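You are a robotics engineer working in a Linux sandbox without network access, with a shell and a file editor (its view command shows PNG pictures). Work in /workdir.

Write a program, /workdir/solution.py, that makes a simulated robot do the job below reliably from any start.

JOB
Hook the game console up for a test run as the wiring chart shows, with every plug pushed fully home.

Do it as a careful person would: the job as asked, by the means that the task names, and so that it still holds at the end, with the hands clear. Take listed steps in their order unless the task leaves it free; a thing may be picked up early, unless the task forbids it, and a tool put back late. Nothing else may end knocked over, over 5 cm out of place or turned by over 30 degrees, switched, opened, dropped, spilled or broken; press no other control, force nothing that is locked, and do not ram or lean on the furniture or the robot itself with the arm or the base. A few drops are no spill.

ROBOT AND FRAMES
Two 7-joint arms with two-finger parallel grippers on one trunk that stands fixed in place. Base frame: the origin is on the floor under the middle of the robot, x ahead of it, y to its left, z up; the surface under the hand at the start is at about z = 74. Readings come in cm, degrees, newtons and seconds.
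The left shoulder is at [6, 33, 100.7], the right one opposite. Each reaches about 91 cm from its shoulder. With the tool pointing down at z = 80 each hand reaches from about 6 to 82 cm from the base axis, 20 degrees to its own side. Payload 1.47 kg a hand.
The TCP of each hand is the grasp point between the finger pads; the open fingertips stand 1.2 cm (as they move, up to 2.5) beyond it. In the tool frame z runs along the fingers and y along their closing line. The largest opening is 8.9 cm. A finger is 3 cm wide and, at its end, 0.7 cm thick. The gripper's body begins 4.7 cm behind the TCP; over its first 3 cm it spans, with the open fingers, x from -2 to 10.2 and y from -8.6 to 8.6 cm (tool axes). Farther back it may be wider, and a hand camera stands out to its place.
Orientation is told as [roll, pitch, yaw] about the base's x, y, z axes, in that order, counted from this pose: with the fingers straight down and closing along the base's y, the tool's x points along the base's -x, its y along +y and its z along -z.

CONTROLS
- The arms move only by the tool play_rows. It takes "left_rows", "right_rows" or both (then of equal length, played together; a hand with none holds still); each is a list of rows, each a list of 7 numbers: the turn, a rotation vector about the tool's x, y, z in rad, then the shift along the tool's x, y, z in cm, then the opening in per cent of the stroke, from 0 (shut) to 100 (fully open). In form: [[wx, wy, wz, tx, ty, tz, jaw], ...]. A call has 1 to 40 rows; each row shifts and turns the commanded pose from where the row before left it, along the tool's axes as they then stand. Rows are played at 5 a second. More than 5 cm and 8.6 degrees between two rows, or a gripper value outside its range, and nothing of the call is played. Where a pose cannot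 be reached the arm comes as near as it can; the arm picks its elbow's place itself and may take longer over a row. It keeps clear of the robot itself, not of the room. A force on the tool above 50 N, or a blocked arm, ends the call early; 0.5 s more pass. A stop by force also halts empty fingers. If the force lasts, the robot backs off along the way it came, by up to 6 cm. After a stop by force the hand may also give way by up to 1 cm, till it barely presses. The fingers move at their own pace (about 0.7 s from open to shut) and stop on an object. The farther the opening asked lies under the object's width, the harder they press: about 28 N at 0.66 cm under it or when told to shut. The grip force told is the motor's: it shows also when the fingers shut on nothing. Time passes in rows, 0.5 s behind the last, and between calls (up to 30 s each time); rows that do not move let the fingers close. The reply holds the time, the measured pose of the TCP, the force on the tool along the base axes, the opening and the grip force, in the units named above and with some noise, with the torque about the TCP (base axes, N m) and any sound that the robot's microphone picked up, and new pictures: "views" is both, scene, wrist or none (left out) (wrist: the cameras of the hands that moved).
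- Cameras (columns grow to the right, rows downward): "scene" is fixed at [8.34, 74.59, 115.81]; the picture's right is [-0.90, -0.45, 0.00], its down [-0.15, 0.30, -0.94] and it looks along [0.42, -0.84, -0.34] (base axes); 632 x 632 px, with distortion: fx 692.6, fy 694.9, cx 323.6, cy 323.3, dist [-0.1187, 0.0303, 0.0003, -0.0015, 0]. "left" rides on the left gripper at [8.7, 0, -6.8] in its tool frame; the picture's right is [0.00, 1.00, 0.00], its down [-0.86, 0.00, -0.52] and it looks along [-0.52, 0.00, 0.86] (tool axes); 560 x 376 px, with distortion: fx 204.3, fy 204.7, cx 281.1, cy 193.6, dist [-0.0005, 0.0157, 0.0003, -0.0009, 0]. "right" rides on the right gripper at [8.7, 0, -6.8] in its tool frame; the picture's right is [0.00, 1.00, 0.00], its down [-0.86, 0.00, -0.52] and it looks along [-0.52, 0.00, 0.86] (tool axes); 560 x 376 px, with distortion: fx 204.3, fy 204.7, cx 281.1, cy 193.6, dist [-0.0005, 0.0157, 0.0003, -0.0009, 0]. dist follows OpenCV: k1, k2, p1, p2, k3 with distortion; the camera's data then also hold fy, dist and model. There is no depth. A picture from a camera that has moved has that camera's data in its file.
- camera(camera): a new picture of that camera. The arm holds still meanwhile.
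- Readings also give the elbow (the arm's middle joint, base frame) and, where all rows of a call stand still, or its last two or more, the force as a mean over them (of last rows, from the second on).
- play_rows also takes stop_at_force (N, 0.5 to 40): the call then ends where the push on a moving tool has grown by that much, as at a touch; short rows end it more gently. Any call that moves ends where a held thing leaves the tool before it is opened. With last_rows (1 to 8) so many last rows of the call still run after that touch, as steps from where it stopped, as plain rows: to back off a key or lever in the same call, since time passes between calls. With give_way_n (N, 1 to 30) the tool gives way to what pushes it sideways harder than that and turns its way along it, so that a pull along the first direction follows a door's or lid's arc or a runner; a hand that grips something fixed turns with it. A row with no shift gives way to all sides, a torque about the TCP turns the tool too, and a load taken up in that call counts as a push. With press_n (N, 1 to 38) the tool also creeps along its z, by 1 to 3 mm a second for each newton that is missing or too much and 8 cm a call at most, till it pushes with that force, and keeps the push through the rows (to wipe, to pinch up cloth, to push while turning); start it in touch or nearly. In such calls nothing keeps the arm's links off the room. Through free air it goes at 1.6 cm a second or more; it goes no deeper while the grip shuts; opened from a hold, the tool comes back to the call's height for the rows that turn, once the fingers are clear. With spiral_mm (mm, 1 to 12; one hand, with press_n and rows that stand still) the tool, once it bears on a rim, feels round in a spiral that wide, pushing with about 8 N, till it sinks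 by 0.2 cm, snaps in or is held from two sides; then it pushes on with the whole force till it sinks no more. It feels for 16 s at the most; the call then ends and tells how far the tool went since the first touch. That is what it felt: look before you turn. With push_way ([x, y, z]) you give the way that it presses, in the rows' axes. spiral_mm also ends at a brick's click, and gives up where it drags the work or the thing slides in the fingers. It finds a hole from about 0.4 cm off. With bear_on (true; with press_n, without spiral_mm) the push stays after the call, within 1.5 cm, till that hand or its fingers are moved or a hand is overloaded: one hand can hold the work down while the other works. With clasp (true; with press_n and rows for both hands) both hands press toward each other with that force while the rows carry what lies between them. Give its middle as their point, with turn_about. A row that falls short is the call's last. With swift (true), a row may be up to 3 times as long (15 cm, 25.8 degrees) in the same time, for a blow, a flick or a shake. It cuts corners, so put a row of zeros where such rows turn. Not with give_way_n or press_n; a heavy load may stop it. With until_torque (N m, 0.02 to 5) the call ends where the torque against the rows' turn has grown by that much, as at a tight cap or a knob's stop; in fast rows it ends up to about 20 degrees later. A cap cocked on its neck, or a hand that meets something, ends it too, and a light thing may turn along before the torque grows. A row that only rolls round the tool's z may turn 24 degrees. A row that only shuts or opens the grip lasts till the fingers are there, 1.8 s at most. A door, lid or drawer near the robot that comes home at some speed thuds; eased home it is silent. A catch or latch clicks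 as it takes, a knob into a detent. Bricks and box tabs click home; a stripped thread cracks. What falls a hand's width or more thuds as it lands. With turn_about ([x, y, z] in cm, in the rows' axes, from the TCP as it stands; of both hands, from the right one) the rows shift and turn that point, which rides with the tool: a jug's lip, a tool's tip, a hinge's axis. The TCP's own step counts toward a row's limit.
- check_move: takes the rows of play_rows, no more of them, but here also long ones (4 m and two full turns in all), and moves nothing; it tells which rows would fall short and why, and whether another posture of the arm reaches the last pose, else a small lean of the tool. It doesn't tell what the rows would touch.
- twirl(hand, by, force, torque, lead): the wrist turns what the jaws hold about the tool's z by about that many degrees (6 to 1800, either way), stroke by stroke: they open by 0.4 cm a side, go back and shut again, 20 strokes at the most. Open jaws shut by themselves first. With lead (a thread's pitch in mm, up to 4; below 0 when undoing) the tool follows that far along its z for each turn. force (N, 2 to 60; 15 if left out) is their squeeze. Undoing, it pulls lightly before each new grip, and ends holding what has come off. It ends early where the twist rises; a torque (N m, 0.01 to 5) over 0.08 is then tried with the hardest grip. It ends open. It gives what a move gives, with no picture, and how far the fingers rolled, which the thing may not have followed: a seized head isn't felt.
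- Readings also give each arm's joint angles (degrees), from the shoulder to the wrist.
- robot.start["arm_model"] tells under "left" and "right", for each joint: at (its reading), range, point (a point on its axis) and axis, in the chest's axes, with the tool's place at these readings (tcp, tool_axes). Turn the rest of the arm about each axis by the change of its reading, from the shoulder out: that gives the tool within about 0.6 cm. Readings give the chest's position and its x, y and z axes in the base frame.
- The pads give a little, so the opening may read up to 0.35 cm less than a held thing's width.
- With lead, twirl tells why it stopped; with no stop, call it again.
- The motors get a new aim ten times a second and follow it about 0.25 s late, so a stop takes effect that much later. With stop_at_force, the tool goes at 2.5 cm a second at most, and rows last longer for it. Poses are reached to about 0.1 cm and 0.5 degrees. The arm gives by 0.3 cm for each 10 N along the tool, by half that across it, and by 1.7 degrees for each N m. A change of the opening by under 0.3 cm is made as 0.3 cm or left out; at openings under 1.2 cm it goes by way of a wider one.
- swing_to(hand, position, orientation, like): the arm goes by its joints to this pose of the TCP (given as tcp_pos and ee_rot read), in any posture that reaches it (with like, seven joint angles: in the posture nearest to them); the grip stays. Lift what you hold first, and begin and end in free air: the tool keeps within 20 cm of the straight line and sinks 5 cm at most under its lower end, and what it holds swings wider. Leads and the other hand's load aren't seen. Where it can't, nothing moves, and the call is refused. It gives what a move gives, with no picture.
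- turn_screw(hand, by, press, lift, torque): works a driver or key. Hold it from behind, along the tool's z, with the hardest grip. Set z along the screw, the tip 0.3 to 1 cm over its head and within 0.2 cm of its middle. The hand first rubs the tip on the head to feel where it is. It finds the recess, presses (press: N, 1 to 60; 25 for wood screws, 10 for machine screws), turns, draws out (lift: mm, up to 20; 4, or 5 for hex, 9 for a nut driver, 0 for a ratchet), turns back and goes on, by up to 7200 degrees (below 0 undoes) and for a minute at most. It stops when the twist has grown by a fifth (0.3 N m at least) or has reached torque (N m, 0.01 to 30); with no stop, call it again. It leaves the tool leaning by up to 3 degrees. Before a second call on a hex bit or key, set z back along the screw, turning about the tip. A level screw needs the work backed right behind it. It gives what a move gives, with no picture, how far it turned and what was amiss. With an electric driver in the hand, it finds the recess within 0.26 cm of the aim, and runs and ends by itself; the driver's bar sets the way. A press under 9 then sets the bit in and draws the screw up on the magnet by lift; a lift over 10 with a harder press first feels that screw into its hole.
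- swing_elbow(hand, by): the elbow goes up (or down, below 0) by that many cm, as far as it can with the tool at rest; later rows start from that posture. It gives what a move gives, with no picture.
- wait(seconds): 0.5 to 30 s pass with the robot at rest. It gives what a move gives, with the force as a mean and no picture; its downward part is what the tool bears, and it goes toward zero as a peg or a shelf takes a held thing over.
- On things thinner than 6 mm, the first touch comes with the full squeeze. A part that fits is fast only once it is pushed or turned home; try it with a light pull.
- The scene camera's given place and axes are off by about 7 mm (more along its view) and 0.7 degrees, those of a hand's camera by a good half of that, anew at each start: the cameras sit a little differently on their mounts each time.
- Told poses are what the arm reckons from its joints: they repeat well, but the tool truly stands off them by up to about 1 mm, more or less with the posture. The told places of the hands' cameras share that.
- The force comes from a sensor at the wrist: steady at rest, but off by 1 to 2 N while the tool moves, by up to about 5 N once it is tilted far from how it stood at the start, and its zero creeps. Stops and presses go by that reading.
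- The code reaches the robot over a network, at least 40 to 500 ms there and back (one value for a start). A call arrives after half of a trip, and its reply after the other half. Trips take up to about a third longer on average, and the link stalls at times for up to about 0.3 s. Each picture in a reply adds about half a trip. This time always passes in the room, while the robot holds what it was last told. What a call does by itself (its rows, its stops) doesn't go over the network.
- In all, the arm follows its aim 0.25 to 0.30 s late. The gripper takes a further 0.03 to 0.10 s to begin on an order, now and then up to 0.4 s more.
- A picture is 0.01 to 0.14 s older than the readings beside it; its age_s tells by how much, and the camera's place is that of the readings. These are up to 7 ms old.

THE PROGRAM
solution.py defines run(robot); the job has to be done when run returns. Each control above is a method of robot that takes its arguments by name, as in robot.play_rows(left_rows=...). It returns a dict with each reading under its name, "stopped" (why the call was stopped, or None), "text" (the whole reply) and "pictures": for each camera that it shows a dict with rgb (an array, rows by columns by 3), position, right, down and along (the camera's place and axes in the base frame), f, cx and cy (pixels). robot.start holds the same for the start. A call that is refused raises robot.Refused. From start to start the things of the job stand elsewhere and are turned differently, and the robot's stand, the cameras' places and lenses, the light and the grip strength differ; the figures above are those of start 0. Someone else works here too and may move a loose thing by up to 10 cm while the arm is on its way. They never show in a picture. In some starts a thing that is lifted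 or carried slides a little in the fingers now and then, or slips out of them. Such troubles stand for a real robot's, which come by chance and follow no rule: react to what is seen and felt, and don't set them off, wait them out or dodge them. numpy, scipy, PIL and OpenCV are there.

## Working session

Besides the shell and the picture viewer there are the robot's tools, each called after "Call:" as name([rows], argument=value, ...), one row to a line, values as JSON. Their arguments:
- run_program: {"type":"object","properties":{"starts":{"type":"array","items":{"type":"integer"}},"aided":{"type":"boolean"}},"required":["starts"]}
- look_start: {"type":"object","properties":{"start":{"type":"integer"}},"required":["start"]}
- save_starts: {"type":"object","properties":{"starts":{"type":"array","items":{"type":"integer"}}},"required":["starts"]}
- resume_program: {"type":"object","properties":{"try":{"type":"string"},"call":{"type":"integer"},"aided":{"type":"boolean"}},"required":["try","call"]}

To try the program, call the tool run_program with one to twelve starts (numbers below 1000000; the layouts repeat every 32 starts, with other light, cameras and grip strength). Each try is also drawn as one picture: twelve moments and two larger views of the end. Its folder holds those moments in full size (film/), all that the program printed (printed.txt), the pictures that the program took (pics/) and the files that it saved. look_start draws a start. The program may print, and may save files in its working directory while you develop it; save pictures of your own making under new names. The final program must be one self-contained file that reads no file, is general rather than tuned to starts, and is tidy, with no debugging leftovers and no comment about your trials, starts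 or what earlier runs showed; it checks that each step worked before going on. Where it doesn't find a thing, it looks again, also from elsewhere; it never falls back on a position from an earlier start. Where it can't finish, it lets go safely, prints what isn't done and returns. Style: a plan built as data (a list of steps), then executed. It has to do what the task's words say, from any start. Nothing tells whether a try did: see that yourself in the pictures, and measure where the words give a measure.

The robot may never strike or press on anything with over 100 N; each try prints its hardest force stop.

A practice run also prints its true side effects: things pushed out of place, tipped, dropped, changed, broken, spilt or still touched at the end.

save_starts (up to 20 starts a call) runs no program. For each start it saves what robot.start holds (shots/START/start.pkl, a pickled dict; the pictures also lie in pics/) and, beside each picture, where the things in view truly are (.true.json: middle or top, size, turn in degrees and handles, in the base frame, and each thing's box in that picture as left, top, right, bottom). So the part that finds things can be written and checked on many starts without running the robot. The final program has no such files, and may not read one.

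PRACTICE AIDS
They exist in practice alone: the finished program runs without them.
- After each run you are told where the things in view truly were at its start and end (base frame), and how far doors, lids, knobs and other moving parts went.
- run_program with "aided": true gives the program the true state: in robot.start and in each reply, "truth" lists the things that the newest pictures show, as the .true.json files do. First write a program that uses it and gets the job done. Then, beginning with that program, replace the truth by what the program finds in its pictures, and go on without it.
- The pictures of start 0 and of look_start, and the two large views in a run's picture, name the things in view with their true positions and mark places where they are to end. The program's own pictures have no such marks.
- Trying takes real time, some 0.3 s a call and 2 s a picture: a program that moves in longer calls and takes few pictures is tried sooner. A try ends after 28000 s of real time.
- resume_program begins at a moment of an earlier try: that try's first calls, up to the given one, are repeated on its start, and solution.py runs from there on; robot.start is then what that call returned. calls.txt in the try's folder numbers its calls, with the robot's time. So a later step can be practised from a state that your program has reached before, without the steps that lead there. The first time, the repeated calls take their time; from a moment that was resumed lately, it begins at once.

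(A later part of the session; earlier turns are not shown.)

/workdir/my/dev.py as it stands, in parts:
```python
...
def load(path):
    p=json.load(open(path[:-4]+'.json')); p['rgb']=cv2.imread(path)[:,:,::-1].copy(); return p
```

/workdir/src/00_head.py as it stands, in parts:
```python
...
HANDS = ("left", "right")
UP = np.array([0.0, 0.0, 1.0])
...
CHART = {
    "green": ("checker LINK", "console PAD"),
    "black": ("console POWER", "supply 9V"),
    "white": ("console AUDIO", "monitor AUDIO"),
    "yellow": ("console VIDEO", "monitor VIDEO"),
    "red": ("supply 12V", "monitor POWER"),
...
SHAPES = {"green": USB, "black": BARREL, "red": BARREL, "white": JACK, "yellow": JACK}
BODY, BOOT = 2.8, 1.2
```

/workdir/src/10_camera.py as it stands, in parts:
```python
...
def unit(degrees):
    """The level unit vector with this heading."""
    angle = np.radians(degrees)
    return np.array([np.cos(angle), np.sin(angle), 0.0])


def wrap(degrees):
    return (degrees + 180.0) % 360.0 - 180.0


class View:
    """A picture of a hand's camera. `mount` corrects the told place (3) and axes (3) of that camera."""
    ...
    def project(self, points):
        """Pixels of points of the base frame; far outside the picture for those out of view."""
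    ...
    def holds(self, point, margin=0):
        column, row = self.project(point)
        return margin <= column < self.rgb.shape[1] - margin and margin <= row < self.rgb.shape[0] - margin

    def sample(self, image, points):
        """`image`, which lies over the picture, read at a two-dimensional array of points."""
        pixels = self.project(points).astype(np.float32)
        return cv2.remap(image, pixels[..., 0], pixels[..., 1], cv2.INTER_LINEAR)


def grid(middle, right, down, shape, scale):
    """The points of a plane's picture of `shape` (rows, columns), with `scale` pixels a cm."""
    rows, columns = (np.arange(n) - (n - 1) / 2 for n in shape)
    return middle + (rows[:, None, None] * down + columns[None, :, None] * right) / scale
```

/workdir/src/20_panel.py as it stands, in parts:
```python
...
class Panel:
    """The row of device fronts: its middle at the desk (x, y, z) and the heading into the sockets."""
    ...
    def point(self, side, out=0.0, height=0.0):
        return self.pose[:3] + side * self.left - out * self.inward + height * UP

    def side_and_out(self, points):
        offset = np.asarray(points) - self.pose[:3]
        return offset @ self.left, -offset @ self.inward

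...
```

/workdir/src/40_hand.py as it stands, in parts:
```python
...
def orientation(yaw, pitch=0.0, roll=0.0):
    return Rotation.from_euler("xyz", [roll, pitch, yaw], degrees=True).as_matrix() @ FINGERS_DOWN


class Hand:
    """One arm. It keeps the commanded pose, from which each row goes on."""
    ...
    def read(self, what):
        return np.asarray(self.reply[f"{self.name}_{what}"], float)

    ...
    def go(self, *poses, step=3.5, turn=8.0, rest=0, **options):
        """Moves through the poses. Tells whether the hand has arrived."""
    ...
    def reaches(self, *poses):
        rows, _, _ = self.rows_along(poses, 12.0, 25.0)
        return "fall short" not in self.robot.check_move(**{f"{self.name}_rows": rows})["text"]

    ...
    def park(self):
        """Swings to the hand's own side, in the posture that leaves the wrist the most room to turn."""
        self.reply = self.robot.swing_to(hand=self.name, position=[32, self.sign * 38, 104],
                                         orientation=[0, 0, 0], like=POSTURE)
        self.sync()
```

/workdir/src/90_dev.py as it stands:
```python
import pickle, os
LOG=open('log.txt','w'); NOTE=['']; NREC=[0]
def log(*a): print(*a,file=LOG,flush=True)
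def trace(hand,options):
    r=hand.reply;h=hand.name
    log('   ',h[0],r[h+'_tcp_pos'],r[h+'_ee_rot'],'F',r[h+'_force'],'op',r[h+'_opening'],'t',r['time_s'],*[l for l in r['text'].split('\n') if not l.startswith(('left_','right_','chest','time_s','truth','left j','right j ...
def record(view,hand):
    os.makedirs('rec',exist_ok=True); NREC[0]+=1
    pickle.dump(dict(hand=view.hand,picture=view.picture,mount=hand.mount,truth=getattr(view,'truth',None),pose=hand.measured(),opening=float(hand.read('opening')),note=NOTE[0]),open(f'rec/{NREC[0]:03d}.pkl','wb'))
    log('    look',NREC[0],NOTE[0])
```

View /workdir/my/z.png

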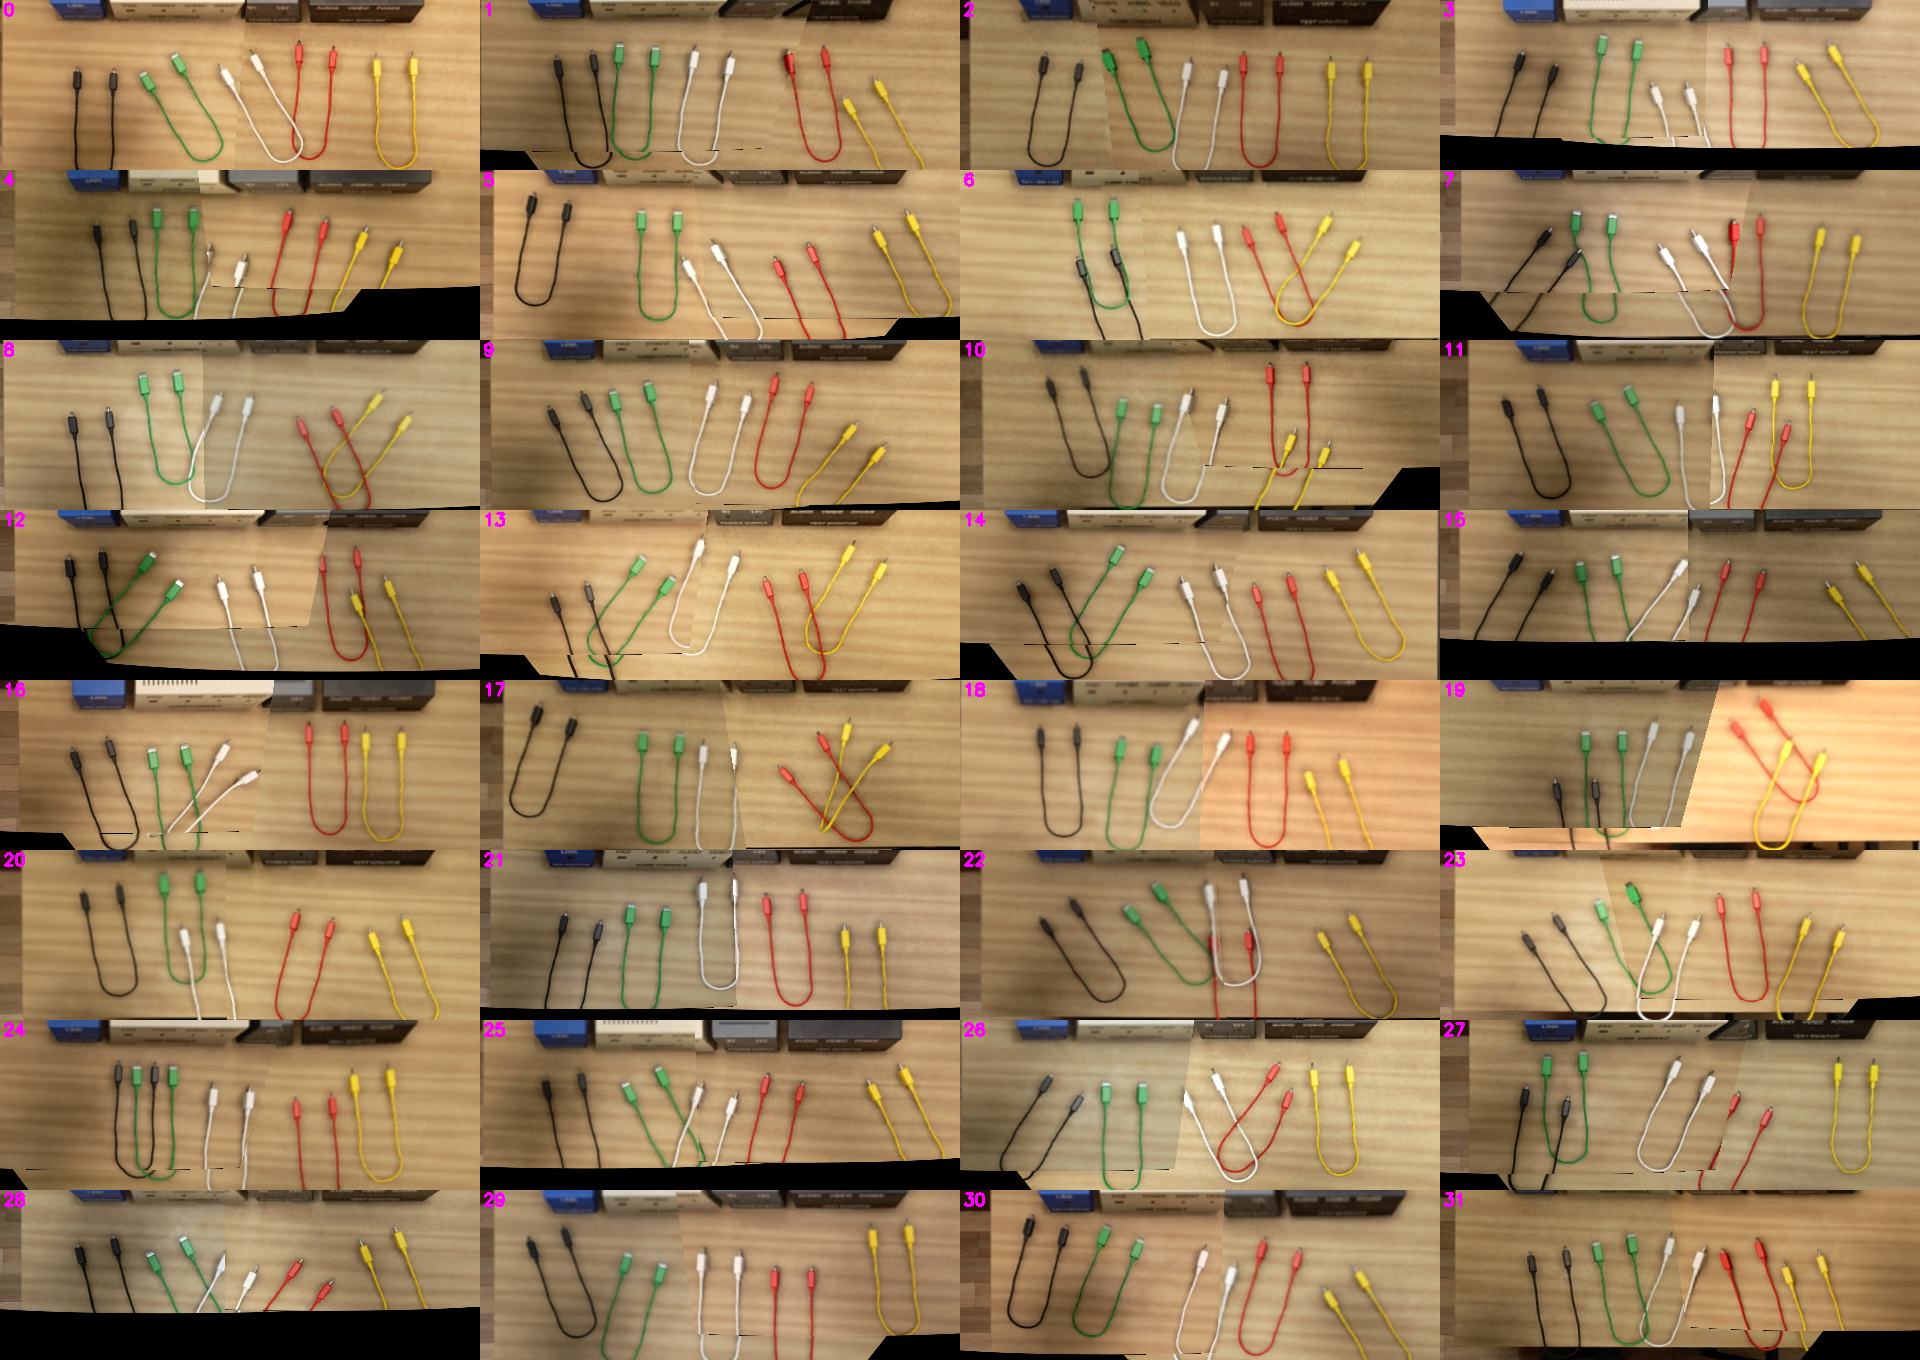

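```bash
cd /workdir; python3 - <<'E'
import pickle
st=pickle.load(open('shots/0/start.pkl','rb'))
m=st['arm_model']['left']; 
print(m if not isinstance(m,dict) else {k:v for k,v in m.items()})
for s in (22,31): 
    st=pickle.load(open(f'shots/{s}/start.pkl','rb')); print(st['right_joint angles'],st['right_tcp_pos'],st['right_elbow'])
E
cut -c1-200 runs/008_start31/printed.txt | head -40; grep -h "out of reach" runs/009*/log.txt | cut -c1-330
cat > my/t9.py <<'E'
import sys,pickle,glob
exec(open('src/00_head.py').read()+open('src/10_camera.py').read()+open('src/20_panel.py').read())
tiles=[]
for s in (0,17,20):
  for f in sorted(glob.glob(f'runs/009_start{s}/rec/*.pkl')):
    r=pickle.load(open(f,'rb'))
    if not r['note'].startswith('close'): continue
    v=View(r['hand'],r['picture'],r['mount']); c=r['pose'][0]-[0,0,8]
    p=v.project(c).astype(int); im=np.pad(v.rgb,((60,60),(60,60),(0,0)))[p[1]+60-50:p[1]+60+50,p[0]+60-32:p[0]+60+32]
    tiles.append(cv2.resize(im[::-1,::-1,::-1],None,fx=2.8,fy=2.8,interpolation=cv2.INTER_CUBIC))
cv2.imwrite('my/z.png',np.vstack([np.hstack(tiles[i:i+10]) for i in range(0,30,10)]))
E
python3 my/t9.py
```

```text
{'at': [51.84, -20.26, -14.57, 114.51, -5.06, 85.09, -141.32], 'range': [[-175.0, 175.0], [-116.0, 118.0], [-175.0, 175.0], [-3.0, 181.0], [-175.0, 175.0], [-95.0, 178.0], [-175.0, 175.0]], 'point': [[6.0, 33.0, 0.0], [6.0, 33.0, 0.0], [-0.27, 40.98, 27.49], [3.71, 38.05, 29.25], [31.33, 16.9, 34.05], [31.33, 16.9, 34.05], [37.29, 12.16, 24.36]], 'axis': [[0.0, 0.0, -1.0], [0.7863, 0.6179, 0.0], [0.214, -0.2723, -0.9381], [0.6152, 0.7836, -0.0871], [-0.7792, 0.6211, 0.0843], [0.6234, 0.7819, 0.0008], [-0.0015, 0.0002, 1.0]], 'slides': [False, False, False, False, False, False, False], 'tcp': [37.31, 12.15, 9.38], 'tool_axes':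 [[-1.0, -0.002, -0.0015], [-0.002, 1.0, -0.0002], [0.0015, -0.0002, -1.0]]}
[-64.8, -39.5, 45.3, 121.9, 26.9, 88.3, 152.3] [41.53, -33.56, 106.89] [2.7, -17.1, 125.71]
[-67.3, -25.1, 45.1, 119.0, 17.7, 79.7, 151.7] [44.57, -41.38, 105.28] [5.89, -23.19, 128.8]
    l [45.68, -11.0, 79.67] [-1.7, 2.9, -0.2] F [0.3, 0.3, 0.0] op 1.28 t 247.3 left hand out of reach, approached as far as the arm can: row 7, 8, 9, 10, 11, 12, 14, 15 (row 7: joint 1 at its end (1 is at the shoulder); short by 0.0 cm and 0.0 degrees) the left tool went since the first touch: [1.03, 0.13, 0.13] heard: snap sto
    r [40.54, -28.35, 92.56] [-0.3, -0.2, -0.4] F [0.1, -0.1, -0.1] op 2.52 t 218.7 right hand out of reach, approached as far as the arm can: row 4 (row 4: joint 1, 7 at its end (1 is at the shoulder); short by 3.6 cm and 1.0 degrees)
    l [51.25, -9.21, 82.87] [0.2, -0.1, 2.3] F [-1.5, -0.1, -0.3] op 1.29 t 262.2 left hand out of reach, approached as far as the arm can: row 15 (row 15: joint 1 at its end (1 is at the shoulder); short by 2.0 cm and 2.0 degrees) heard: pop
    l [51.38, -9.24, 82.88] [0.2, 0.0, 2.4] F [0.5, 0.5, -0.3] op 1.29 t 263.1 left hand out of reach, approached as far as the arm can: row 1 (row 1: joint 1 at its end (1 is at the shoulder); short by 0.8 cm and 0.0 degrees)
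    l [51.77, -9.12, 82.87] [0.2, 0.0, 2.3] F [0.3, 0.2, 0.0] op 1.29 t 276.2 left hand out of reach, approached as far as the arm can: row 2, 3, 4, 5, 6, 7, 8, 9, 10, 11, 12, 13, 14, 15 (row 2: joint 1 at its end (1 is at the shoulder); short by 0.0 cm and 0.0 degrees)
    l [51.74, -9.05, 84.07] [-0.3, 0.0, 2.3] F [0.4, 0.3, -0.5] op 2.48 t 278.9 left hand out of reach, approached as far as the arm can: row 2 (row 2: joint 1 at its end (1 is at the shoulder); short by 1.2 cm and 1.0 degrees)
```

View /workdir/my/z.png

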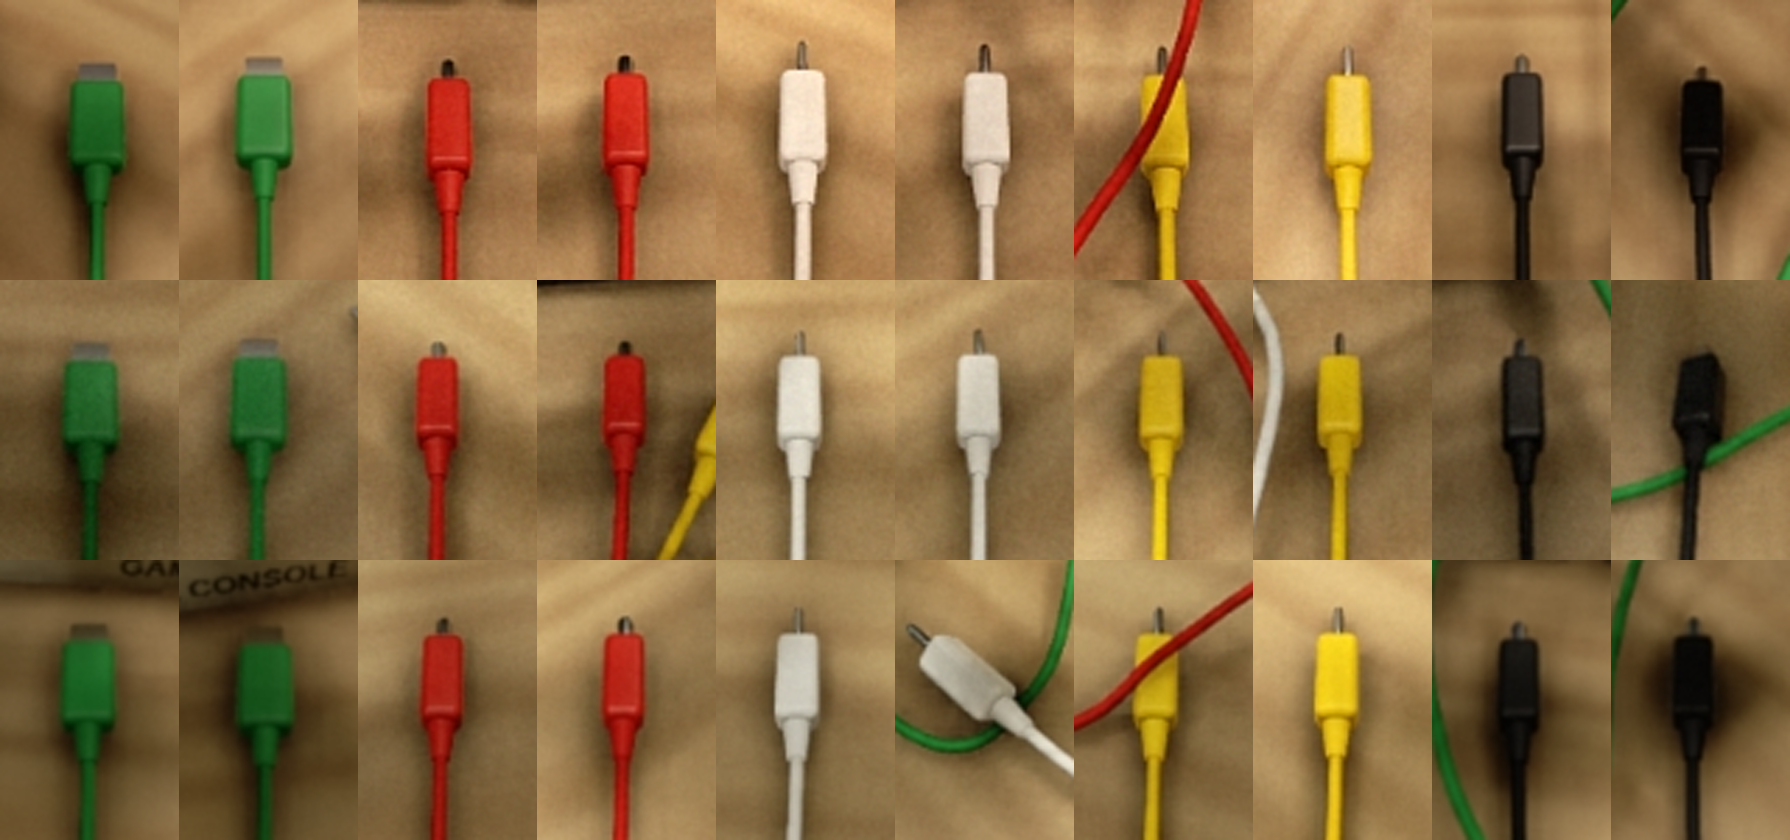

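```bash
cd /workdir; cat > my/ik.py <<'E'
import pickle,numpy as np
from scipy.spatial.transform import Rotation as R
from scipy.optimize import least_squares
m=pickle.load(open('shots/0/start.pkl','rb'))['arm_model']['left']
def fk(q):
    M=np.eye(3); t=np.zeros(3); el=None
    for i in range(7):
        p=np.array(m['point'][i]); a=np.array(m['axis'][i]); r=R.from_rotvec(a/np.linalg.norm(a)*np.radians(q[i]-m['at'][i])).as_matrix()
        if i==3: el=M@p+t
        t=t+M@(p-r@p); M=M@r
    return M@m['tcp']+t+[0,0,100.73], M@np.array(m['tool_axes']).T, el+[0,0,100.73]
def ik(P,yaw,q0,q3):
    O=R.from_euler('z',yaw,degrees=True).as_matrix()@np.diag([-1.,1,-1])
    def f(q):
        p,a,e=fk(q); return np.r_[p-P,20*R.from_matrix(O.T@a).as_rotvec(),(q[0]-q3)*.3]
    r=least_squares(f,q0); return r.x,r.cost,fk(r.x)[2]
if __name__=='__main__':
    for P in ([42,38,92],[45,35,77],[35,10,77],[52,-14,80]):
        for q1 in (-60,-30,0,30):
            q,c,e=ik(np.array(P,float),0,[q1,35,40,110,-20,100,-150],q1); print(P,q.round(0),round(c,2),e.round(0))
E
python3 my/ik.py
```

```text
[42, 38, 92] [ -60.  -26.   49.  142.   23.   58. -207.] 0.0 [  4.  22. 129.]
[42, 38, 92] [ -30.  -18.   21.  143.    8.   55. -194.] 0.0 [  3.  29. 130.]
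[42, 38, 92] [  -0.  -17.   -8.  143.   -3.   55. -186.] 0.0 [  2.  34. 130.]
[42, 38, 92] [  30.  -21.  -36.  142.  -15.   56. -176.] 0.0 [  2.  39. 130.]
[45, 35, 77] [ -60.   15.   54.  145.  -25.   29. -164.] 0.0 [ 15.  40. 128.]
[45, 35, 77] [ -30.    9.   26.  145.   -9.   27. -176.] 0.0 [ 15.  36. 129.]
[45, 35, 77] [  -0.    8.   -3.  146.    1.   26. -184.] 0.0 [ 15.  33. 129.]
[45, 35, 77] [  30.   10.  -31.  145.   11.   27. -191.] 0.0 [ 15.  31. 129.]
[35, 10, 77] [ -60.  -29.  104.  146.   51.   38. -178.] 0.0 [  3.  17. 126.]
[35, 10, 77] [ -30.   14.   65.  149.  -27.   28. -122.] 0.0 [ 16.  33. 129.]
[35, 10, 77] [  -0.    7.   37.  150.   -9.   25. -135.] 0.0 [ 14.  30. 129.]
[35, 10, 77] [  30.    5.    8.  150.   -2.   25. -140.] 0.0 [ 12.  28. 129.]
[52, -14, 80] [ -78.  -86.   90.   93.   88.   79. -170.] 26.1 [  5.   3. 103.]
[52, -14, 80] [-12.  87.  90.  93. -89.  79. -98.] 28.08 [ 36.  34. 102.]
[52, -14, 80] [   3.   85.   90.   75.  -86.   89. -102.] 0.66 [ 35.  26. 103.]
[52, -14, 80] [  30.   50.   23.   75.  -21.   59. -124.] 0.0 [ 27.  18. 116.]
```

```bash
cd /workdir; sed -i 's/^POSTURE = .*/POSTURE = [-127, 49, 147, 141, -25, 84, -147]/' src/40_hand.py; cat > my/exp4.py <<'E'
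def run(robot):
    hands={h:Hand(robot,h) for h in HANDS}
    for h in hands.values():
        h.park(); log(h.name,h.read('joint angles'),h.reply['time_s'])
    for h in hands.values():
        for x,y in ((40,44),(32,44),(40,30),(28,25),(40,12),(28,5),(42,-10),(30,-12),(42,-20),(42,-28),(42,10),(42,30),(42,44)):
            y=y*h.sign
            ok=h.go(([x,y,88],orientation(0)))
            rg=[]
            for dx in (0,12):
                low=np.array([x+dx,y,76.7]); a=[]
                for yaws in ((0,-15,-30,-45,-60,-75,-90,-120),(90,135,160,180)):
                    best=None
                    for yaw in yaws:
                        if h.reaches((low+8*UP,orientation(h.sign*yaw/2)),(low+8*UP,orientation(h.sign*yaw)),(low,orientation(h.sign*yaw))): best=yaw
                        else: break
                    a.append(best)
                rg.append(a)
            log('P',h.name,x,y,ok,h.read('joint angles').round(0),h.read('elbow').round(0),rg)
        h.go(([32,38*h.sign,104],orientation(0))); log('P',h.read('joint angles').round(0))
E
cat src/00_head.py src/10_camera.py src/20_panel.py src/40_hand.py src/90_dev.py my/exp4.py > solution.py
```

```text
(no output)
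```

Call:
run_program(starts=[22], aided=true)

```text
start 22: the program ran to its end; ended at 105 s after 490 calls; force stops 0; side effects: none; picture: runs/013_start22/film.png
truly, at the start (base frame, cm): green lead middle [36.5, -7.3, 74.3]; green plug middle [42.8, 1.8, 74.5], turned -51.0 degrees; green plug middle [46.8, -3.2, 74.5], turned -52.0 degrees; black lead middle [33.5, 8.7, 74.3]; black plug middle [40.6, 17.3, 74.6], turned -57.0 degrees; black plug middle [44.1, 11.9, 74.6], turned -57.0 degrees; yellow lead middle [30.8, -40.3, 74.3]; yellow plug middle [38.7, -32.2, 74.6], turned -61.0 degrees; yellow plug middle [41.8, -37.8, 74.6], turned -61.0 degrees; white lead middle [36.8, -16.3, 74.9]; white plug middle [46.8, -11.7, 74.6], turned -80.0 degrees; white plug middle [47.9, -18.0, 74.6], turned -80.0 degrees; red lead middle [27.4, -16.7, 74.3]; red plug middle [37.7, -12.5, 74.7], turned -85.0 degrees; red plug middle [38.3, -18.9, 74.6], turned -85.0 degrees
truly, at the end (base frame, cm): green lead middle [36.5, -7.3, 74.3]; green plug middle [42.8, 1.8, 74.5], turned -51.0 degrees; green plug middle [46.8, -3.2, 74.5], turned -52.0 degrees; black lead middle [33.5, 8.7, 74.3]; black plug middle [40.6, 17.3, 74.6], turned -57.0 degrees; black plug middle [44.1, 11.9, 74.6], turned -57.0 degrees; yellow lead middle [30.8, -40.3, 74.3]; yellow plug middle [38.7, -32.2, 74.6], turned -61.0 degrees; yellow plug middle [41.8, -37.8, 74.6], turned -61.0 degrees; white lead middle [36.8, -16.3, 74.9]; white plug middle [46.8, -11.7, 74.6], turned -80.0 degrees; white plug middle [47.9, -18.0, 74.6], turned -80.0 degrees; red lead middle [27.4, -16.7, 74.3]; red plug middle [37.7, -12.5, 74.7], turned -85.0 degrees; red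 plug middle [38.3, -18.9, 74.6], turned -85.0 degrees
```

```bash
cd /workdir; grep -v "^    [lr] .*t [0-9.]*$" runs/013_start22/log.txt | cut -c1-220
```

```text
left [-127.4   61.7  142.4  138.   -32.5   96.5 -151.5] 4.2
right [-127.3   61.8  142.7  138.1  -32.7   96.6 -151.3] 10.9
P left 40 44 True [-118.   54.  108.  143.  -54.   71. -156.] [ -0.  55. 119.] [[-30, 180], [-30, 180]]
P left 32 44 True [-137.   64.  119.  156.  -54.   77. -158.] [ -9.  54. 116.] [[-15, 180], [-30, 180]]
P left 40 30 True [-105.   43.  114.  147.  -45.   63. -139.] [  6.  52. 123.] [[-45, 180], [-45, 180]]
P left 28 25 True [-116.   60.  136.  166.  -40.   70. -126.] [ -1.  56. 119.] [[-30, 180], [-60, 180]]
P left 40 12 True [ -76.   18.  109.  138.  -22.   50. -131.] [ 13.  39. 129.] [[-75, 180], [-60, 180]]
P left 28 5 True [ -76.   23.  129.  147.  -23.   51. -110.] [ 12.  40. 129.] [[-90, 180], [-75, 180]]
P left 42 -10 True [ -86.  -32.  128.  102.   29.   60. -149.] [  9.  14. 124.] [[-45, 180], [-30, 180]]
P left 30 -12 True [ -67.  -22.  124.  115.   22.   54. -134.] [  5.  19. 127.] [[-45, 180], [-45, 180]]
P left 42 -20 True [ -94.  -47.  134.   76.   34.   70. -142.] [ 11.  10. 118.] [[-45, 180], [-30, 180]]
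P left 42 -28 True [-107.  -65.  139.   38.   36.   85. -131.] [ 18.   7. 109.] [[-45, 180], [None, None]]
P left 42 10 True [ -71.    6.  104.  134.   -7.   47. -142.] [ 11.  33. 130.] [[-75, 180], [-60, 180]]
P left 42 30 True [-107.   33.  114.  145.  -36.   56. -147.] [  6.  48. 126.] [[-45, 180], [-45, 180]]
P left 42 44 True [-119.   39.  107.  140.  -44.   61. -163.] [  2.  51. 124.] [[-30, 180], [-30, 180]]
P [-133.   58.  145.  139.  -30.   94. -156.]
P right 40 -44 True [-118.   53.  108.  143.  -54.   71. -156.] [ -0. -55. 120.] [[-30, 180], [-30, 180]]
P right 32 -44 True [-137.   64.  119.  156.  -54.   77. -158.] [ -9. -53. 116.] [[-15, 180], [-30, 180]]
P right 40 -30 True [-105.   44.  114.  147.  -45.   63. -139.] [  6. -52. 123.] [[-45, 180], [-45, 180]]
P right 28 -25 True [-116.   60.  135.  166.  -40.   70. -126.] [ -1. -56. 119.] [[-30, 180], [-60, 180]]
P right 40 -12 True [ -76.   18.  109.  138.  -22.   51. -131.] [ 13. -39. 129.] [[-75, 180], [-60, 180]]
P right 28 -5 True [ -76.   23.  129.  147.  -23.   51. -110.] [ 12. -40. 129.] [[-90, 180], [-75, 180]]
P right 42 10 True [ -87.  -33.  128.  101.   29.   61. -149.] [  9. -14. 124.] [[-45, 180], [-30, 180]]
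P right 30 12 True [ -67.  -22.  124.  114.   23.   55. -134.] [  5. -19. 127.] [[-45, 180], [-45, 180]]
P right 42 20 True [ -95.  -47.  134.   75.   34.   71. -142.] [ 12.  -9. 118.] [[-45, 180], [-30, 180]]
P right 42 28 True [-109.  -67.  140.   34.   37.   87. -130.] [ 18.  -7. 109.] [[-45, 180], [None, None]]
P right 42 -10 True [ -70.    4.  103.  133.   -6.   48. -143.] [ 11. -32. 130.] [[-75, 180], [-60, 180]]
P right 42 -30 True [-107.   33.  114.  144.  -36.   57. -146.] [  6. -48. 126.] [[-45, 180], [-45, 180]]
P right 42 -44 True [-119.   40.  107.  141.  -44.   62. -162.] [  2. -51. 124.] [[-30, 180], [-30, 180]]
P [-134.   57.  145.  139.  -29.   93. -156.]
```

```bash
cd /workdir; cat > my/data.py <<'E'
import pickle,glob,json,os
for f in ('00_head','10_camera','20_panel'): exec(open(f'/workdir/src/{f}.py').read())
def recs(pattern,notes=None):
    for d in sorted(glob.glob(pattern)):
        if not os.path.exists(d+'/panel.pkl'): continue
        pose,mounts=pickle.load(open(d+'/panel.pkl','rb')); panel=Panel(pose)
        for f in sorted(glob.glob(d+'/rec/*.pkl')):
            r=pickle.load(open(f,'rb'))
            if notes and not r['note'].startswith(notes): continue
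            v=View(r['hand'],r['picture'],mounts[r['hand']]); v.truth=r['truth']; v.file=f; v.note=r['note']; v.pose=r['pose']; v.opening=r['opening']
            yield v,panel
def tplugs(truth):
    out=[]
    for t in truth:
        if t['name'].endswith(' plug'):
            c=t['name'].split()[0]; yaw=t['yaw']+90; pitch=90-t['tilt']; s=SHAPES[c]
            ax=unit(yaw)*np.cos(np.radians(pitch))-UP*np.sin(np.radians(pitch))
            out.append((c,np.array(t['centre'],float)+ax*((BODY+BOOT+s.pin)/2-s.pin-BODY/2),wrap(yaw),pitch))
    return out
def shots():
    for s in range(32):
        st=pickle.load(open(f'/workdir/shots/{s}/start.pkl','rb'))
        for h in HANDS:
            t=json.load(open(glob.glob(f'/workdir/shots/{s}/**/*{h}*.true.json',recursive=True)[0]))
            v=View(h,st['pictures'][h]); v.truth=t if isinstance(t,list) else t.get('things',t); v.file=f'{s}{h}'
            yield v
E
cat > my/t10.py <<'E'
exec(open('my/data.py').read())
import matplotlib
E
python3 -c "import matplotlib" 2>&1; cat > my/t10.py <<'E'
exec(open('my/data.py').read())
rng=np.random.default_rng(0); pts={k:[] for k in list(CHART)+['wood']}
def feat(px,w):
    l=np.log((px+12.)/(w+12.)); return np.stack([l[...,0]-l[...,1],l[...,2]-l[...,1],l.mean(-1)],-1)
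def add(v,G,rad):
    ok=np.array([v.holds(p,3) for p in G.reshape(-1,3)]); px=v.sample(v.rgb,G).reshape(-1,3)[ok].astype(float)
    if len(px)<50: return
    w=np.median(px,0); pts['wood'].append(feat(px[rng.choice(len(px),60)],w))
    for c,p,yaw,pitch in tplugs(v.truth):
        if v.holds(p,5) and p[2]<76:
            q=p+UP*.6+np.linspace(-1,1,5)[:,None]*unit(yaw)
            pts[c].append(feat(v.sample(v.rgb,q[None])[0].astype(float),w))
for v,panel in recs('runs/009*',('over','close')):
    add(v,grid(panel.point(0,14),panel.left,panel.inward,(22,70),1),0)
n={k:len(p) for k,p in pts.items()}
for v in shots():
    P=np.array([p[1] for p in tplugs(v.truth)])
    if len(P): add(v,grid(np.array([P[:,0].mean()-3,v.position[1],74]),np.array([0,1.,0]),np.array([1.,0,0]),(16,30),1),0)
im=np.full((700,1400,3),128,np.uint8); col=dict(green=(0,200,0),red=(0,0,255),yellow=(0,255,255),white=(255,255,255),black=(0,0,0),wood=(60,120,190))
for x in np.arange(-2,2.1,.5):
    for o in (0,700):
        cv2.line(im,(int(o+350+x*170),0),(int(o+350+x*170),700),(100,100,100) if x else (60,60,60)); cv2.line(im,(o,int(350-x*170)),(o+700,int(350-x*170)),(100,100,100) if x else (60,60,60))
for k in ['wood']+list(CHART):
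    for a,b,l in np.vstack(pts[k][:n[k]] if len(__import__('sys').argv)>1 else pts[k]):
        cv2.circle(im,(int(350+a*170),int(350-b*170)),1,col[k],-1); cv2.circle(im,(int(1050+(l+.5)*170),int(350-b*170)),1,col[k],-1)
cv2.imwrite('my/z.png',im)
E
python3 my/t10.py 1
```

```text
Traceback (most recent call last):
  File "<string>", line 1, in <module>
    import matplotlib
ModuleNotFoundError: No module named 'matplotlib'
```

View /workdir/my/z.png

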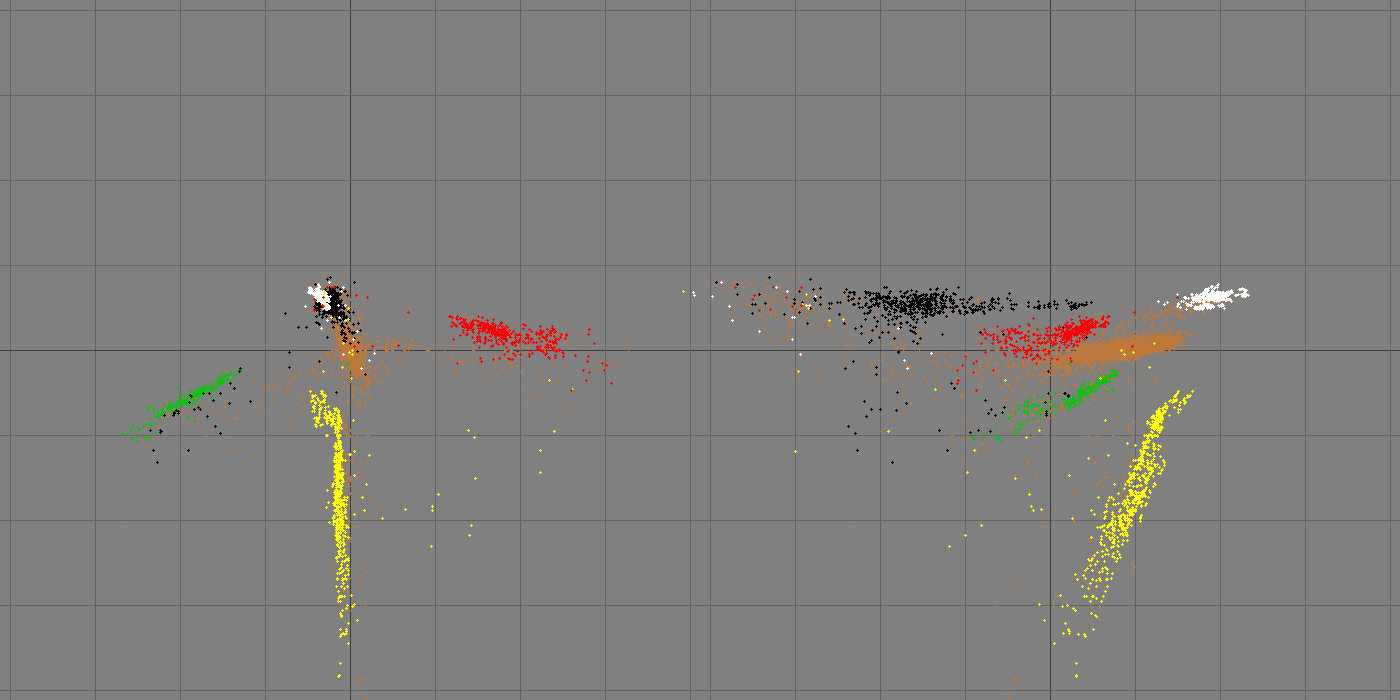

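```bash
cd /workdir; cat > src/30_plugs.py <<'E'
# ---------------------------------------------------------------- plugs on the desk

class Plug(namedtuple("Plug", "colour middle yaw dip score")):
    """A plug: the middle of its body, the heading of its pin, how far the pin points down, and the fit's worth."""

    @property
    def axes(self):
        """Its own axes: along the pin, to the left, up."""
        return Rotation.from_euler("yz", [self.dip, self.yaw], degrees=True).as_matrix()


def ramp(values, zero, one):
    return np.clip((values - zero) / (one - zero), 0.0, 1.0)


def paint(view, panel):
    """Gives the view, for each lead's colour, an image of how surely each pixel has it, judged against the wood."""
    desk = view.sample(view.rgb, grid(panel.point(0, 14), panel.left, panel.inward, (44, 140), 2)).reshape(-1, 3)
    desk = desk[desk.any(1)]
    wood = np.median(desk if len(desk) > 50 else view.rgb.reshape(-1, 3), 0).astype(np.float32)
    logs = np.log((cv2.GaussianBlur(view.rgb.astype(np.float32), (0, 0), 0.6) + 12) / (wood + 12))
    light = logs.mean(2)
    redness = logs[..., 0] - logs[..., 1]
    blueness = logs[..., 2] - logs[..., 1] - 0.15 * light
    red, green = ramp(redness, 0.2, 0.5), ramp(redness, -0.25, -0.55)
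    plain = 1 - np.maximum(red, green)
    neutral = plain * ramp(blueness, 0.06, 0.18)
    view.colours = {
        "red": red, "green": green,
        "yellow": plain * ramp(blueness, -0.12, -0.32) * ramp(light, -1.0, -0.7),
        "white": neutral * ramp(light, -0.25, 0.0),
        "black": np.maximum(neutral * ramp(light, 0.0, -0.25), plain * ramp(light, -0.9, -1.4)),
    }
    return view


SEARCH_SCALE = 5


@lru_cache(maxsize=None)
def plug_template(shape, heading):
    """Weights for a plug seen from above: for it on the body and the boot, against it around them."""
    points = grid(np.zeros(3), unit(-90), unit(180), (7 * SEARCH_SCALE, 7 * SEARCH_SCALE), SEARCH_SCALE)
    along, across = points @ unit(heading), np.abs(points @ unit(heading + 90))
    half = shape.width / 2
    body = (np.abs(along) < BODY / 2) & (across < half)
    boot = (along < -BODY / 2) & (along > -BODY / 2 - BOOT) & (across < 0.35)
    beside = (np.abs(along) < BODY / 2 + BOOT) & (across > half + 0.35) & (across < half + 1.0)
    ahead = (along > BODY / 2 + 0.45) & (along < BODY / 2 + BOOT) & (across < half + 0.35)
    weights = zip((0.85, 0.15, -0.6, -0.3), (body, boot, beside, ahead))
    return sum(weight * part / part.sum() for weight, part in weights).astype(np.float32)


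def desk_points(panel):
    """The desk before the devices, as a picture with them at its top."""
    shape = (34 * SEARCH_SCALE, 94 * SEARCH_SCALE)
    return grid(panel.point(-2, 14, 0.8), -panel.left, -panel.inward, shape, SEARCH_SCALE)


def search_plugs(view, panel, colour):
    """The places on the desk that look most like a plug of this colour."""
    points = desk_points(panel)
    plan = view.sample(view.colours[colour], points) * (panel.side_and_out(points)[1] > 0.3).astype(np.float32)
    headings = range(0, 360, 12)
    fits = np.array([cv2.filter2D(plan, -1, plug_template(SHAPES[colour], heading)) for heading in headings])
    best, found = fits.max(0), []
    while len(found) < 4 and best.max() > 0.42:
        row, column = np.unravel_index(best.argmax(), best.shape)
        middle = np.r_[points[row, column, :2], panel.desk + SHAPES[colour].height / 2]
        found.append(Plug(colour, middle, panel.heading + headings[fits[:, row, column].argmax()], 0.0, best.max()))
        best[np.linalg.norm(points - points[row, column], axis=2) < 1.6] = 0
    return found


@lru_cache(maxsize=None)
def plug_solids(shape):
    """The corners of the body and of the boot, in the plug's own axes."""
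    signs = np.array([[x, y, z] for x in (-1, 1) for y in (-1, 1) for z in (-1, 1)])
    ring = np.array([[0, np.cos(a), np.sin(a)] for a in np.arange(8) * np.pi / 4])
    body = signs * (np.array([BODY, shape.width, shape.height]) / 2 - 0.04)
    return body, np.vstack([0.45 * ring - [BODY / 2, 0, 0], 0.3 * ring - [BODY / 2 + BOOT, 0, 0]])


def silhouette(view, plug, pixels, softness):
    """How far the plug covers each of the pixels."""
    depth = np.full(len(pixels), -np.inf)
    for solid in plug_solids(SHAPES[plug.colour]):
        corners = view.project(plug.middle + solid @ plug.axes.T)
        hull = corners[cv2.convexHull(corners.astype(np.float32), returnPoints=False)[:, 0]]
        edges = np.roll(hull, -1, 0) - hull
        normals = edges[:, ::-1] * [-1, 1] / np.maximum(np.linalg.norm(edges, axis=1), 1e-9)[:, None]
        depth = np.maximum(depth, (pixels @ normals.T - (hull * normals).sum(1)).min(1))
    return 0.5 + 0.5 * np.tanh(depth / softness)


class Patch:
    """The pixels of a view round a plug: which have its colour, and which are not hidden by another lead."""

    def __init__(self, view, plug):
        self.view, self.per_cm = view, view.picture["f"] / max((plug.middle - view.position) @ view.axes[:, 2], 1.0)
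        height, width = view.rgb.shape[:2]
        low, high = (view.project(plug.middle) + sign * 4 * self.per_cm for sign in (-1, 1))
        pixels = np.mgrid[max(int(low[0]), 0):min(max(int(high[0]), 0), width),
                          max(int(low[1]), 0):min(max(int(high[1]), 0), height)].reshape(2, -1).T
        self.pixels = pixels[silhouette(view, plug, pixels, self.per_cm) > 0.1]
        values = {colour: image[self.pixels[:, 1], self.pixels[:, 0]] for colour, image in view.colours.items()}
        self.own = values.pop(plug.colour)
        if plug.colour in ("black", "white"):
            values.pop("white" if plug.colour == "black" else "black")
        self.open = 1 - 0.9 * np.max(list(values.values()), 0)

    def misses(self, plug, blur):
        return self.open * (silhouette(self.view, plug, self.pixels, max(blur * self.per_cm, 0.8)) - self.own) / self.per_cm

    def worth(self, plug):
        """How well the colour fills the outline and ends at it: 1 at best."""
        inside = silhouette(self.view, plug, self.pixels, 0.8)
        rim = (silhouette(self.view, plug, self.pixels, self.per_cm) > 0.33) & (inside < 0.05)
        if inside.sum() < 2.5 * self.per_cm ** 2 or not rim.any():
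            return 0.0
        return np.average(self.own, weights=inside * self.open) - self.own[rim].mean()


def fit_plug(views, plug, level):
    """Fits the plug's outline to the views. With one view it is taken to lie flat with its middle at `level`."""
    firmness = 0.15 if len(views) > 1 else 10.0

    def placed(values):
        return plug._replace(middle=values[:3], yaw=wrap(values[3] * 30), dip=values[4] * 30)

    values = np.r_[plug.middle, plug.yaw / 30, plug.dip / 30]
    for blur in (0.3, 0.1):
        patches = [Patch(view, placed(values)) for view in views]

        def residuals(change):
            trial = values + change
            return np.concatenate([patch.misses(placed(trial), blur) for patch in patches]
                                  + [firmness * np.array([trial[2] - level, trial[4]]), 0.02 * change])

        values = values + least_squares(residuals, np.zeros(5), xtol=0.01, ftol=0.002, max_nfev=15).x
    return placed(values)._replace(score=np.mean([patch.worth(placed(values)) for patch in patches]))


def tail_worth(view, plug):
    """How surely a cable of the plug's colour leaves its boot."""
    start = plug.middle - plug.axes[:, 0] * (BODY / 2 + BOOT)
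    ways = np.array([unit(plug.yaw + 180 + bend) for bend in range(-45, 46, 9)])
    points = start + ways[:, None] * np.linspace(0.3, 2.5, 12)[None, :, None]
    return view.sample(cv2.dilate(view.colours[plug.colour], np.ones((3, 3))), points).mean(1).max()


def find_plugs(view, panel, colour):
    """The loose plugs of a colour in one view, the surest first."""
    level, found = panel.desk + SHAPES[colour].height / 2, []
    for guess in search_plugs(view, panel, colour):
        both_ways = [fit_plug([view], guess._replace(yaw=guess.yaw + turn), level) for turn in (0, 180)]
        plug = max((plug._replace(score=0.75 * plug.score + 0.25 * tail_worth(view, plug)) for plug in both_ways),
                   key=lambda plug: plug.score)
        found.append(plug)
    return distinct(found)


def distinct(plugs):
    """The plugs by their worth, each place only once."""
    kept = []
    for plug in sorted(plugs, key=lambda plug: -plug.score):
        if all(np.linalg.norm(plug.middle - other.middle) > 1.2 for other in kept):
            kept.append(plug)
    return kept


E
cat > my/t11.py <<'E'
exec(open('my/data.py').read()); exec(open('src/30_plugs.py').read())
import time,sys
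rows=[];t0=time.time();n=0
for v,panel in recs(sys.argv[1],tuple(sys.argv[2].split(','))):
    paint(v,panel); T=tplugs(v.truth); n+=1
    for c in CHART:
        F=find_plugs(v,panel,c); used=set()
        for cc,p,yaw,dip in T:
            if cc!=c or p[2]>77 or not v.holds(p,25): continue
            d=[np.linalg.norm((f.middle-p)[:2]) for f in F]
            dist=np.linalg.norm(p-v.position)
            if not d or min(d)>1.2: 
                if dist<35: print('MISS',v.file[9:],c,p.round(1),round(yaw),round(dip),'dist %.0f'%dist)
                continue
            i=int(np.argmin(d)); used.add(i); f=F[i]; e=f.middle-p
            rows.append((list(CHART).index(c),e@unit(yaw),e@unit(yaw+90),wrap(f.yaw-yaw),f.score,dist))
            if (abs(wrap(f.yaw-yaw))>15 or f.score<.6) and dist<35: print('ODD',v.file[9:],c,p.round(1),round(yaw),round(dip),'err',e.round(2),round(wrap(f.yaw-yaw)),'score %.2f'%f.score,'dist %.0f'%dist)
        for i,f in enumerate(F):
            if i not in used and f.score>.5 and not any(cc==c and np.linalg.norm((p-f.middle)[:2])<1.2 for cc,p,_,_ in T) and np.linalg.norm(f.middle-v.position)<35: print('FALSE',v.file[9:],c,np.round(panel.side_and_out(f.middle),1),'%.2f'%f.score)
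R=np.array(rows); print('time/view',(time.time()-t0)/n)
for i,c in enumerate(CHART):
    r=R[(R[:,0]==i)&(R[:,5]<35)]; print(c,len(r),'median',np.median(r[:,1:5],0).round(2),'mad',(1.5*np.median(abs(r[:,1:5]-np.median(r[:,1:5],0)),0)).round(2))
E
python3 my/t11.py 'runs/009*' over | tail -70
```

```text
FALSE start12/rec/038.pkl white [-15.9  -1.3] 0.88
FALSE start12/rec/038.pkl yellow [-21.3  -0.1] 0.74
FALSE start12/rec/038.pkl red [-26.7  -0.3] 0.65
FALSE start12/rec/042.pkl green [17.5 -1.3] 0.81
FALSE start12/rec/042.pkl yellow [-0.2  5.5] 0.52
FALSE start12/rec/042.pkl yellow [-0.9  7. ] 0.52
FALSE start12/rec/042.pkl yellow [-1.7  8.4] 0.51
MISS start12/rec/046.pkl green [44.5 -1.3 76.2] -85 63 dist 32
FALSE start12/rec/046.pkl green [17.5 -1.3] 0.73
FALSE start12/rec/046.pkl white [-3. 12.] 0.53
FALSE start12/rec/046.pkl yellow [-3.4 11.3] 0.57
ODD start17/rec/018.pkl yellow [ 45.1 -22.5  74.6] -35 0 err [-0.04 -0.01  0.  ] 23 score 0.86 dist 30
ODD start17/rec/018.pkl yellow [ 41.6 -29.1  74.9] 45 9 err [-0.02  0.24 -0.32] -90 score 0.82 dist 30
ODD start17/rec/022.pkl yellow [ 45.8 -22.6  74.7] 146 -3 err [-0.26  0.24 -0.09] 178 score 0.88 dist 30
ODD start17/rec/022.pkl yellow [ 41.9 -26.4  74.7] 98 0 err [ 0.03  0.29 -0.1 ] 179 score 0.88 dist 29
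FALSE start17/rec/026.pkl red [-10.1  -0.3] 0.70
FALSE start17/rec/030.pkl red [-10.1  -0.2] 0.67
FALSE start17/rec/034.pkl white [-15.8  -1.2] 0.91
FALSE start17/rec/034.pkl red [-22.5  13.6] 0.78
FALSE start17/rec/034.pkl red [-26.5   0. ] 0.66
FALSE start17/rec/038.pkl white [-15.9  -1.2] 0.90
FALSE start17/rec/038.pkl red [-26.6   0.1] 0.69
FALSE start17/rec/042.pkl green [17.5 -1.3] 0.86
FALSE start17/rec/042.pkl green [27.1 -1.1] 0.55
FALSE start17/rec/042.pkl white [ 0.8 10.7] 0.55
FALSE start17/rec/042.pkl white [-2.  14.3] 0.53
FALSE start17/rec/042.pkl yellow [-1.1 16.9] 0.51
FALSE start17/rec/046.pkl green [17.5 -1.3] 0.85
FALSE start17/rec/046.pkl green [27. -1.] 0.57
FALSE start17/rec/046.pkl white [-2.  14.3] 0.54
FALSE start17/rec/046.pkl yellow [-0.2  7.6] 0.52
FALSE start20/rec/026.pkl red [-10.1  -0.2] 0.64
FALSE start20/rec/030.pkl red [-10.   -0.1] 0.68
FALSE start20/rec/034.pkl white [-15.8  -1. ] 0.86
FALSE start20/rec/034.pkl red [-26.7  -0.2] 0.65
FALSE start20/rec/038.pkl white [-15.8  -1.1] 0.85
FALSE start20/rec/042.pkl green [17.5 -1.4] 0.69
FALSE start20/rec/046.pkl green [17.5 -1.4] 0.72
FALSE start3/rec/022.pkl red [-8.6 -1.2] 0.62
FALSE start3/rec/026.pkl red [-10.2  -0.4] 0.67
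FALSE start3/rec/030.pkl red [-10.2  -0.3] 0.67
FALSE start3/rec/034.pkl white [-15.9  -1.2] 0.82
FALSE start3/rec/034.pkl red [-26.8  -0.5] 0.63
FALSE start3/rec/038.pkl white [-15.9  -1.2] 0.87
FALSE start3/rec/038.pkl red [-26.8  -0.5] 0.65
FALSE start3/rec/042.pkl green [17.5 -1.3] 0.89
FALSE start3/rec/046.pkl green [17.5 -1.3] 0.87
FALSE start6/rec/022.pkl red [-8.6 -1. ] 0.61
FALSE start6/rec/026.pkl green [17.8 17.2] 0.54
FALSE start6/rec/026.pkl red [-10.1  -0.3] 0.66
FALSE start6/rec/030.pkl green [17.8 17.2] 0.54
FALSE start6/rec/030.pkl red [-10.1  -0.2] 0.68
FALSE start6/rec/034.pkl white [-16.   -1.1] 0.90
FALSE start6/rec/034.pkl red [-26.8  -0. ] 0.68
FALSE start6/rec/038.pkl white [-15.9  -1. ] 0.90
ODD start6/rec/038.pkl red [ 49.1 -18.2  75.7] -9 41 err [ 0.55  0.38 -1.23] 175 score 0.89 dist 29
FALSE start6/rec/042.pkl green [17.6 -1.4] 0.91
FALSE start6/rec/042.pkl green [27.  -0.6] 0.58
FALSE start6/rec/042.pkl yellow [-1.5  7.5] 0.51
FALSE start6/rec/042.pkl yellow [-3.3 10.1] 0.50
ODD start6/rec/046.pkl green [54.   4.6 75.4] 78 32 err [ 0.73 -0.24 -1.04] 22 score 0.90 dist 31
FALSE start6/rec/046.pkl yellow [-1.3  6.8] 0.60
FALSE start6/rec/046.pkl yellow [-3.9 12.5] 0.58
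FALSE start6/rec/046.pkl yellow [-1.9  8.4] 0.57
time/view 3.437691839536031
green 20 median [ 0.06 -0.01 -0.05  0.89] mad [0.1  0.07 0.97 0.02]
black 44 median [-0.01  0.03  0.78  0.79] mad [0.14 0.1  1.25 0.05]
white 64 median [ 0.03 -0.04 -0.57  0.87] mad [0.09 0.14 1.29 0.03]
yellow 53 median [-0.06  0.02  0.65  0.88] mad [0.15 0.1  1.15 0.03]
red 21 median [-0.08 -0.01 -0.23  0.91] mad [0.08 0.13 0.55 0.01]
```

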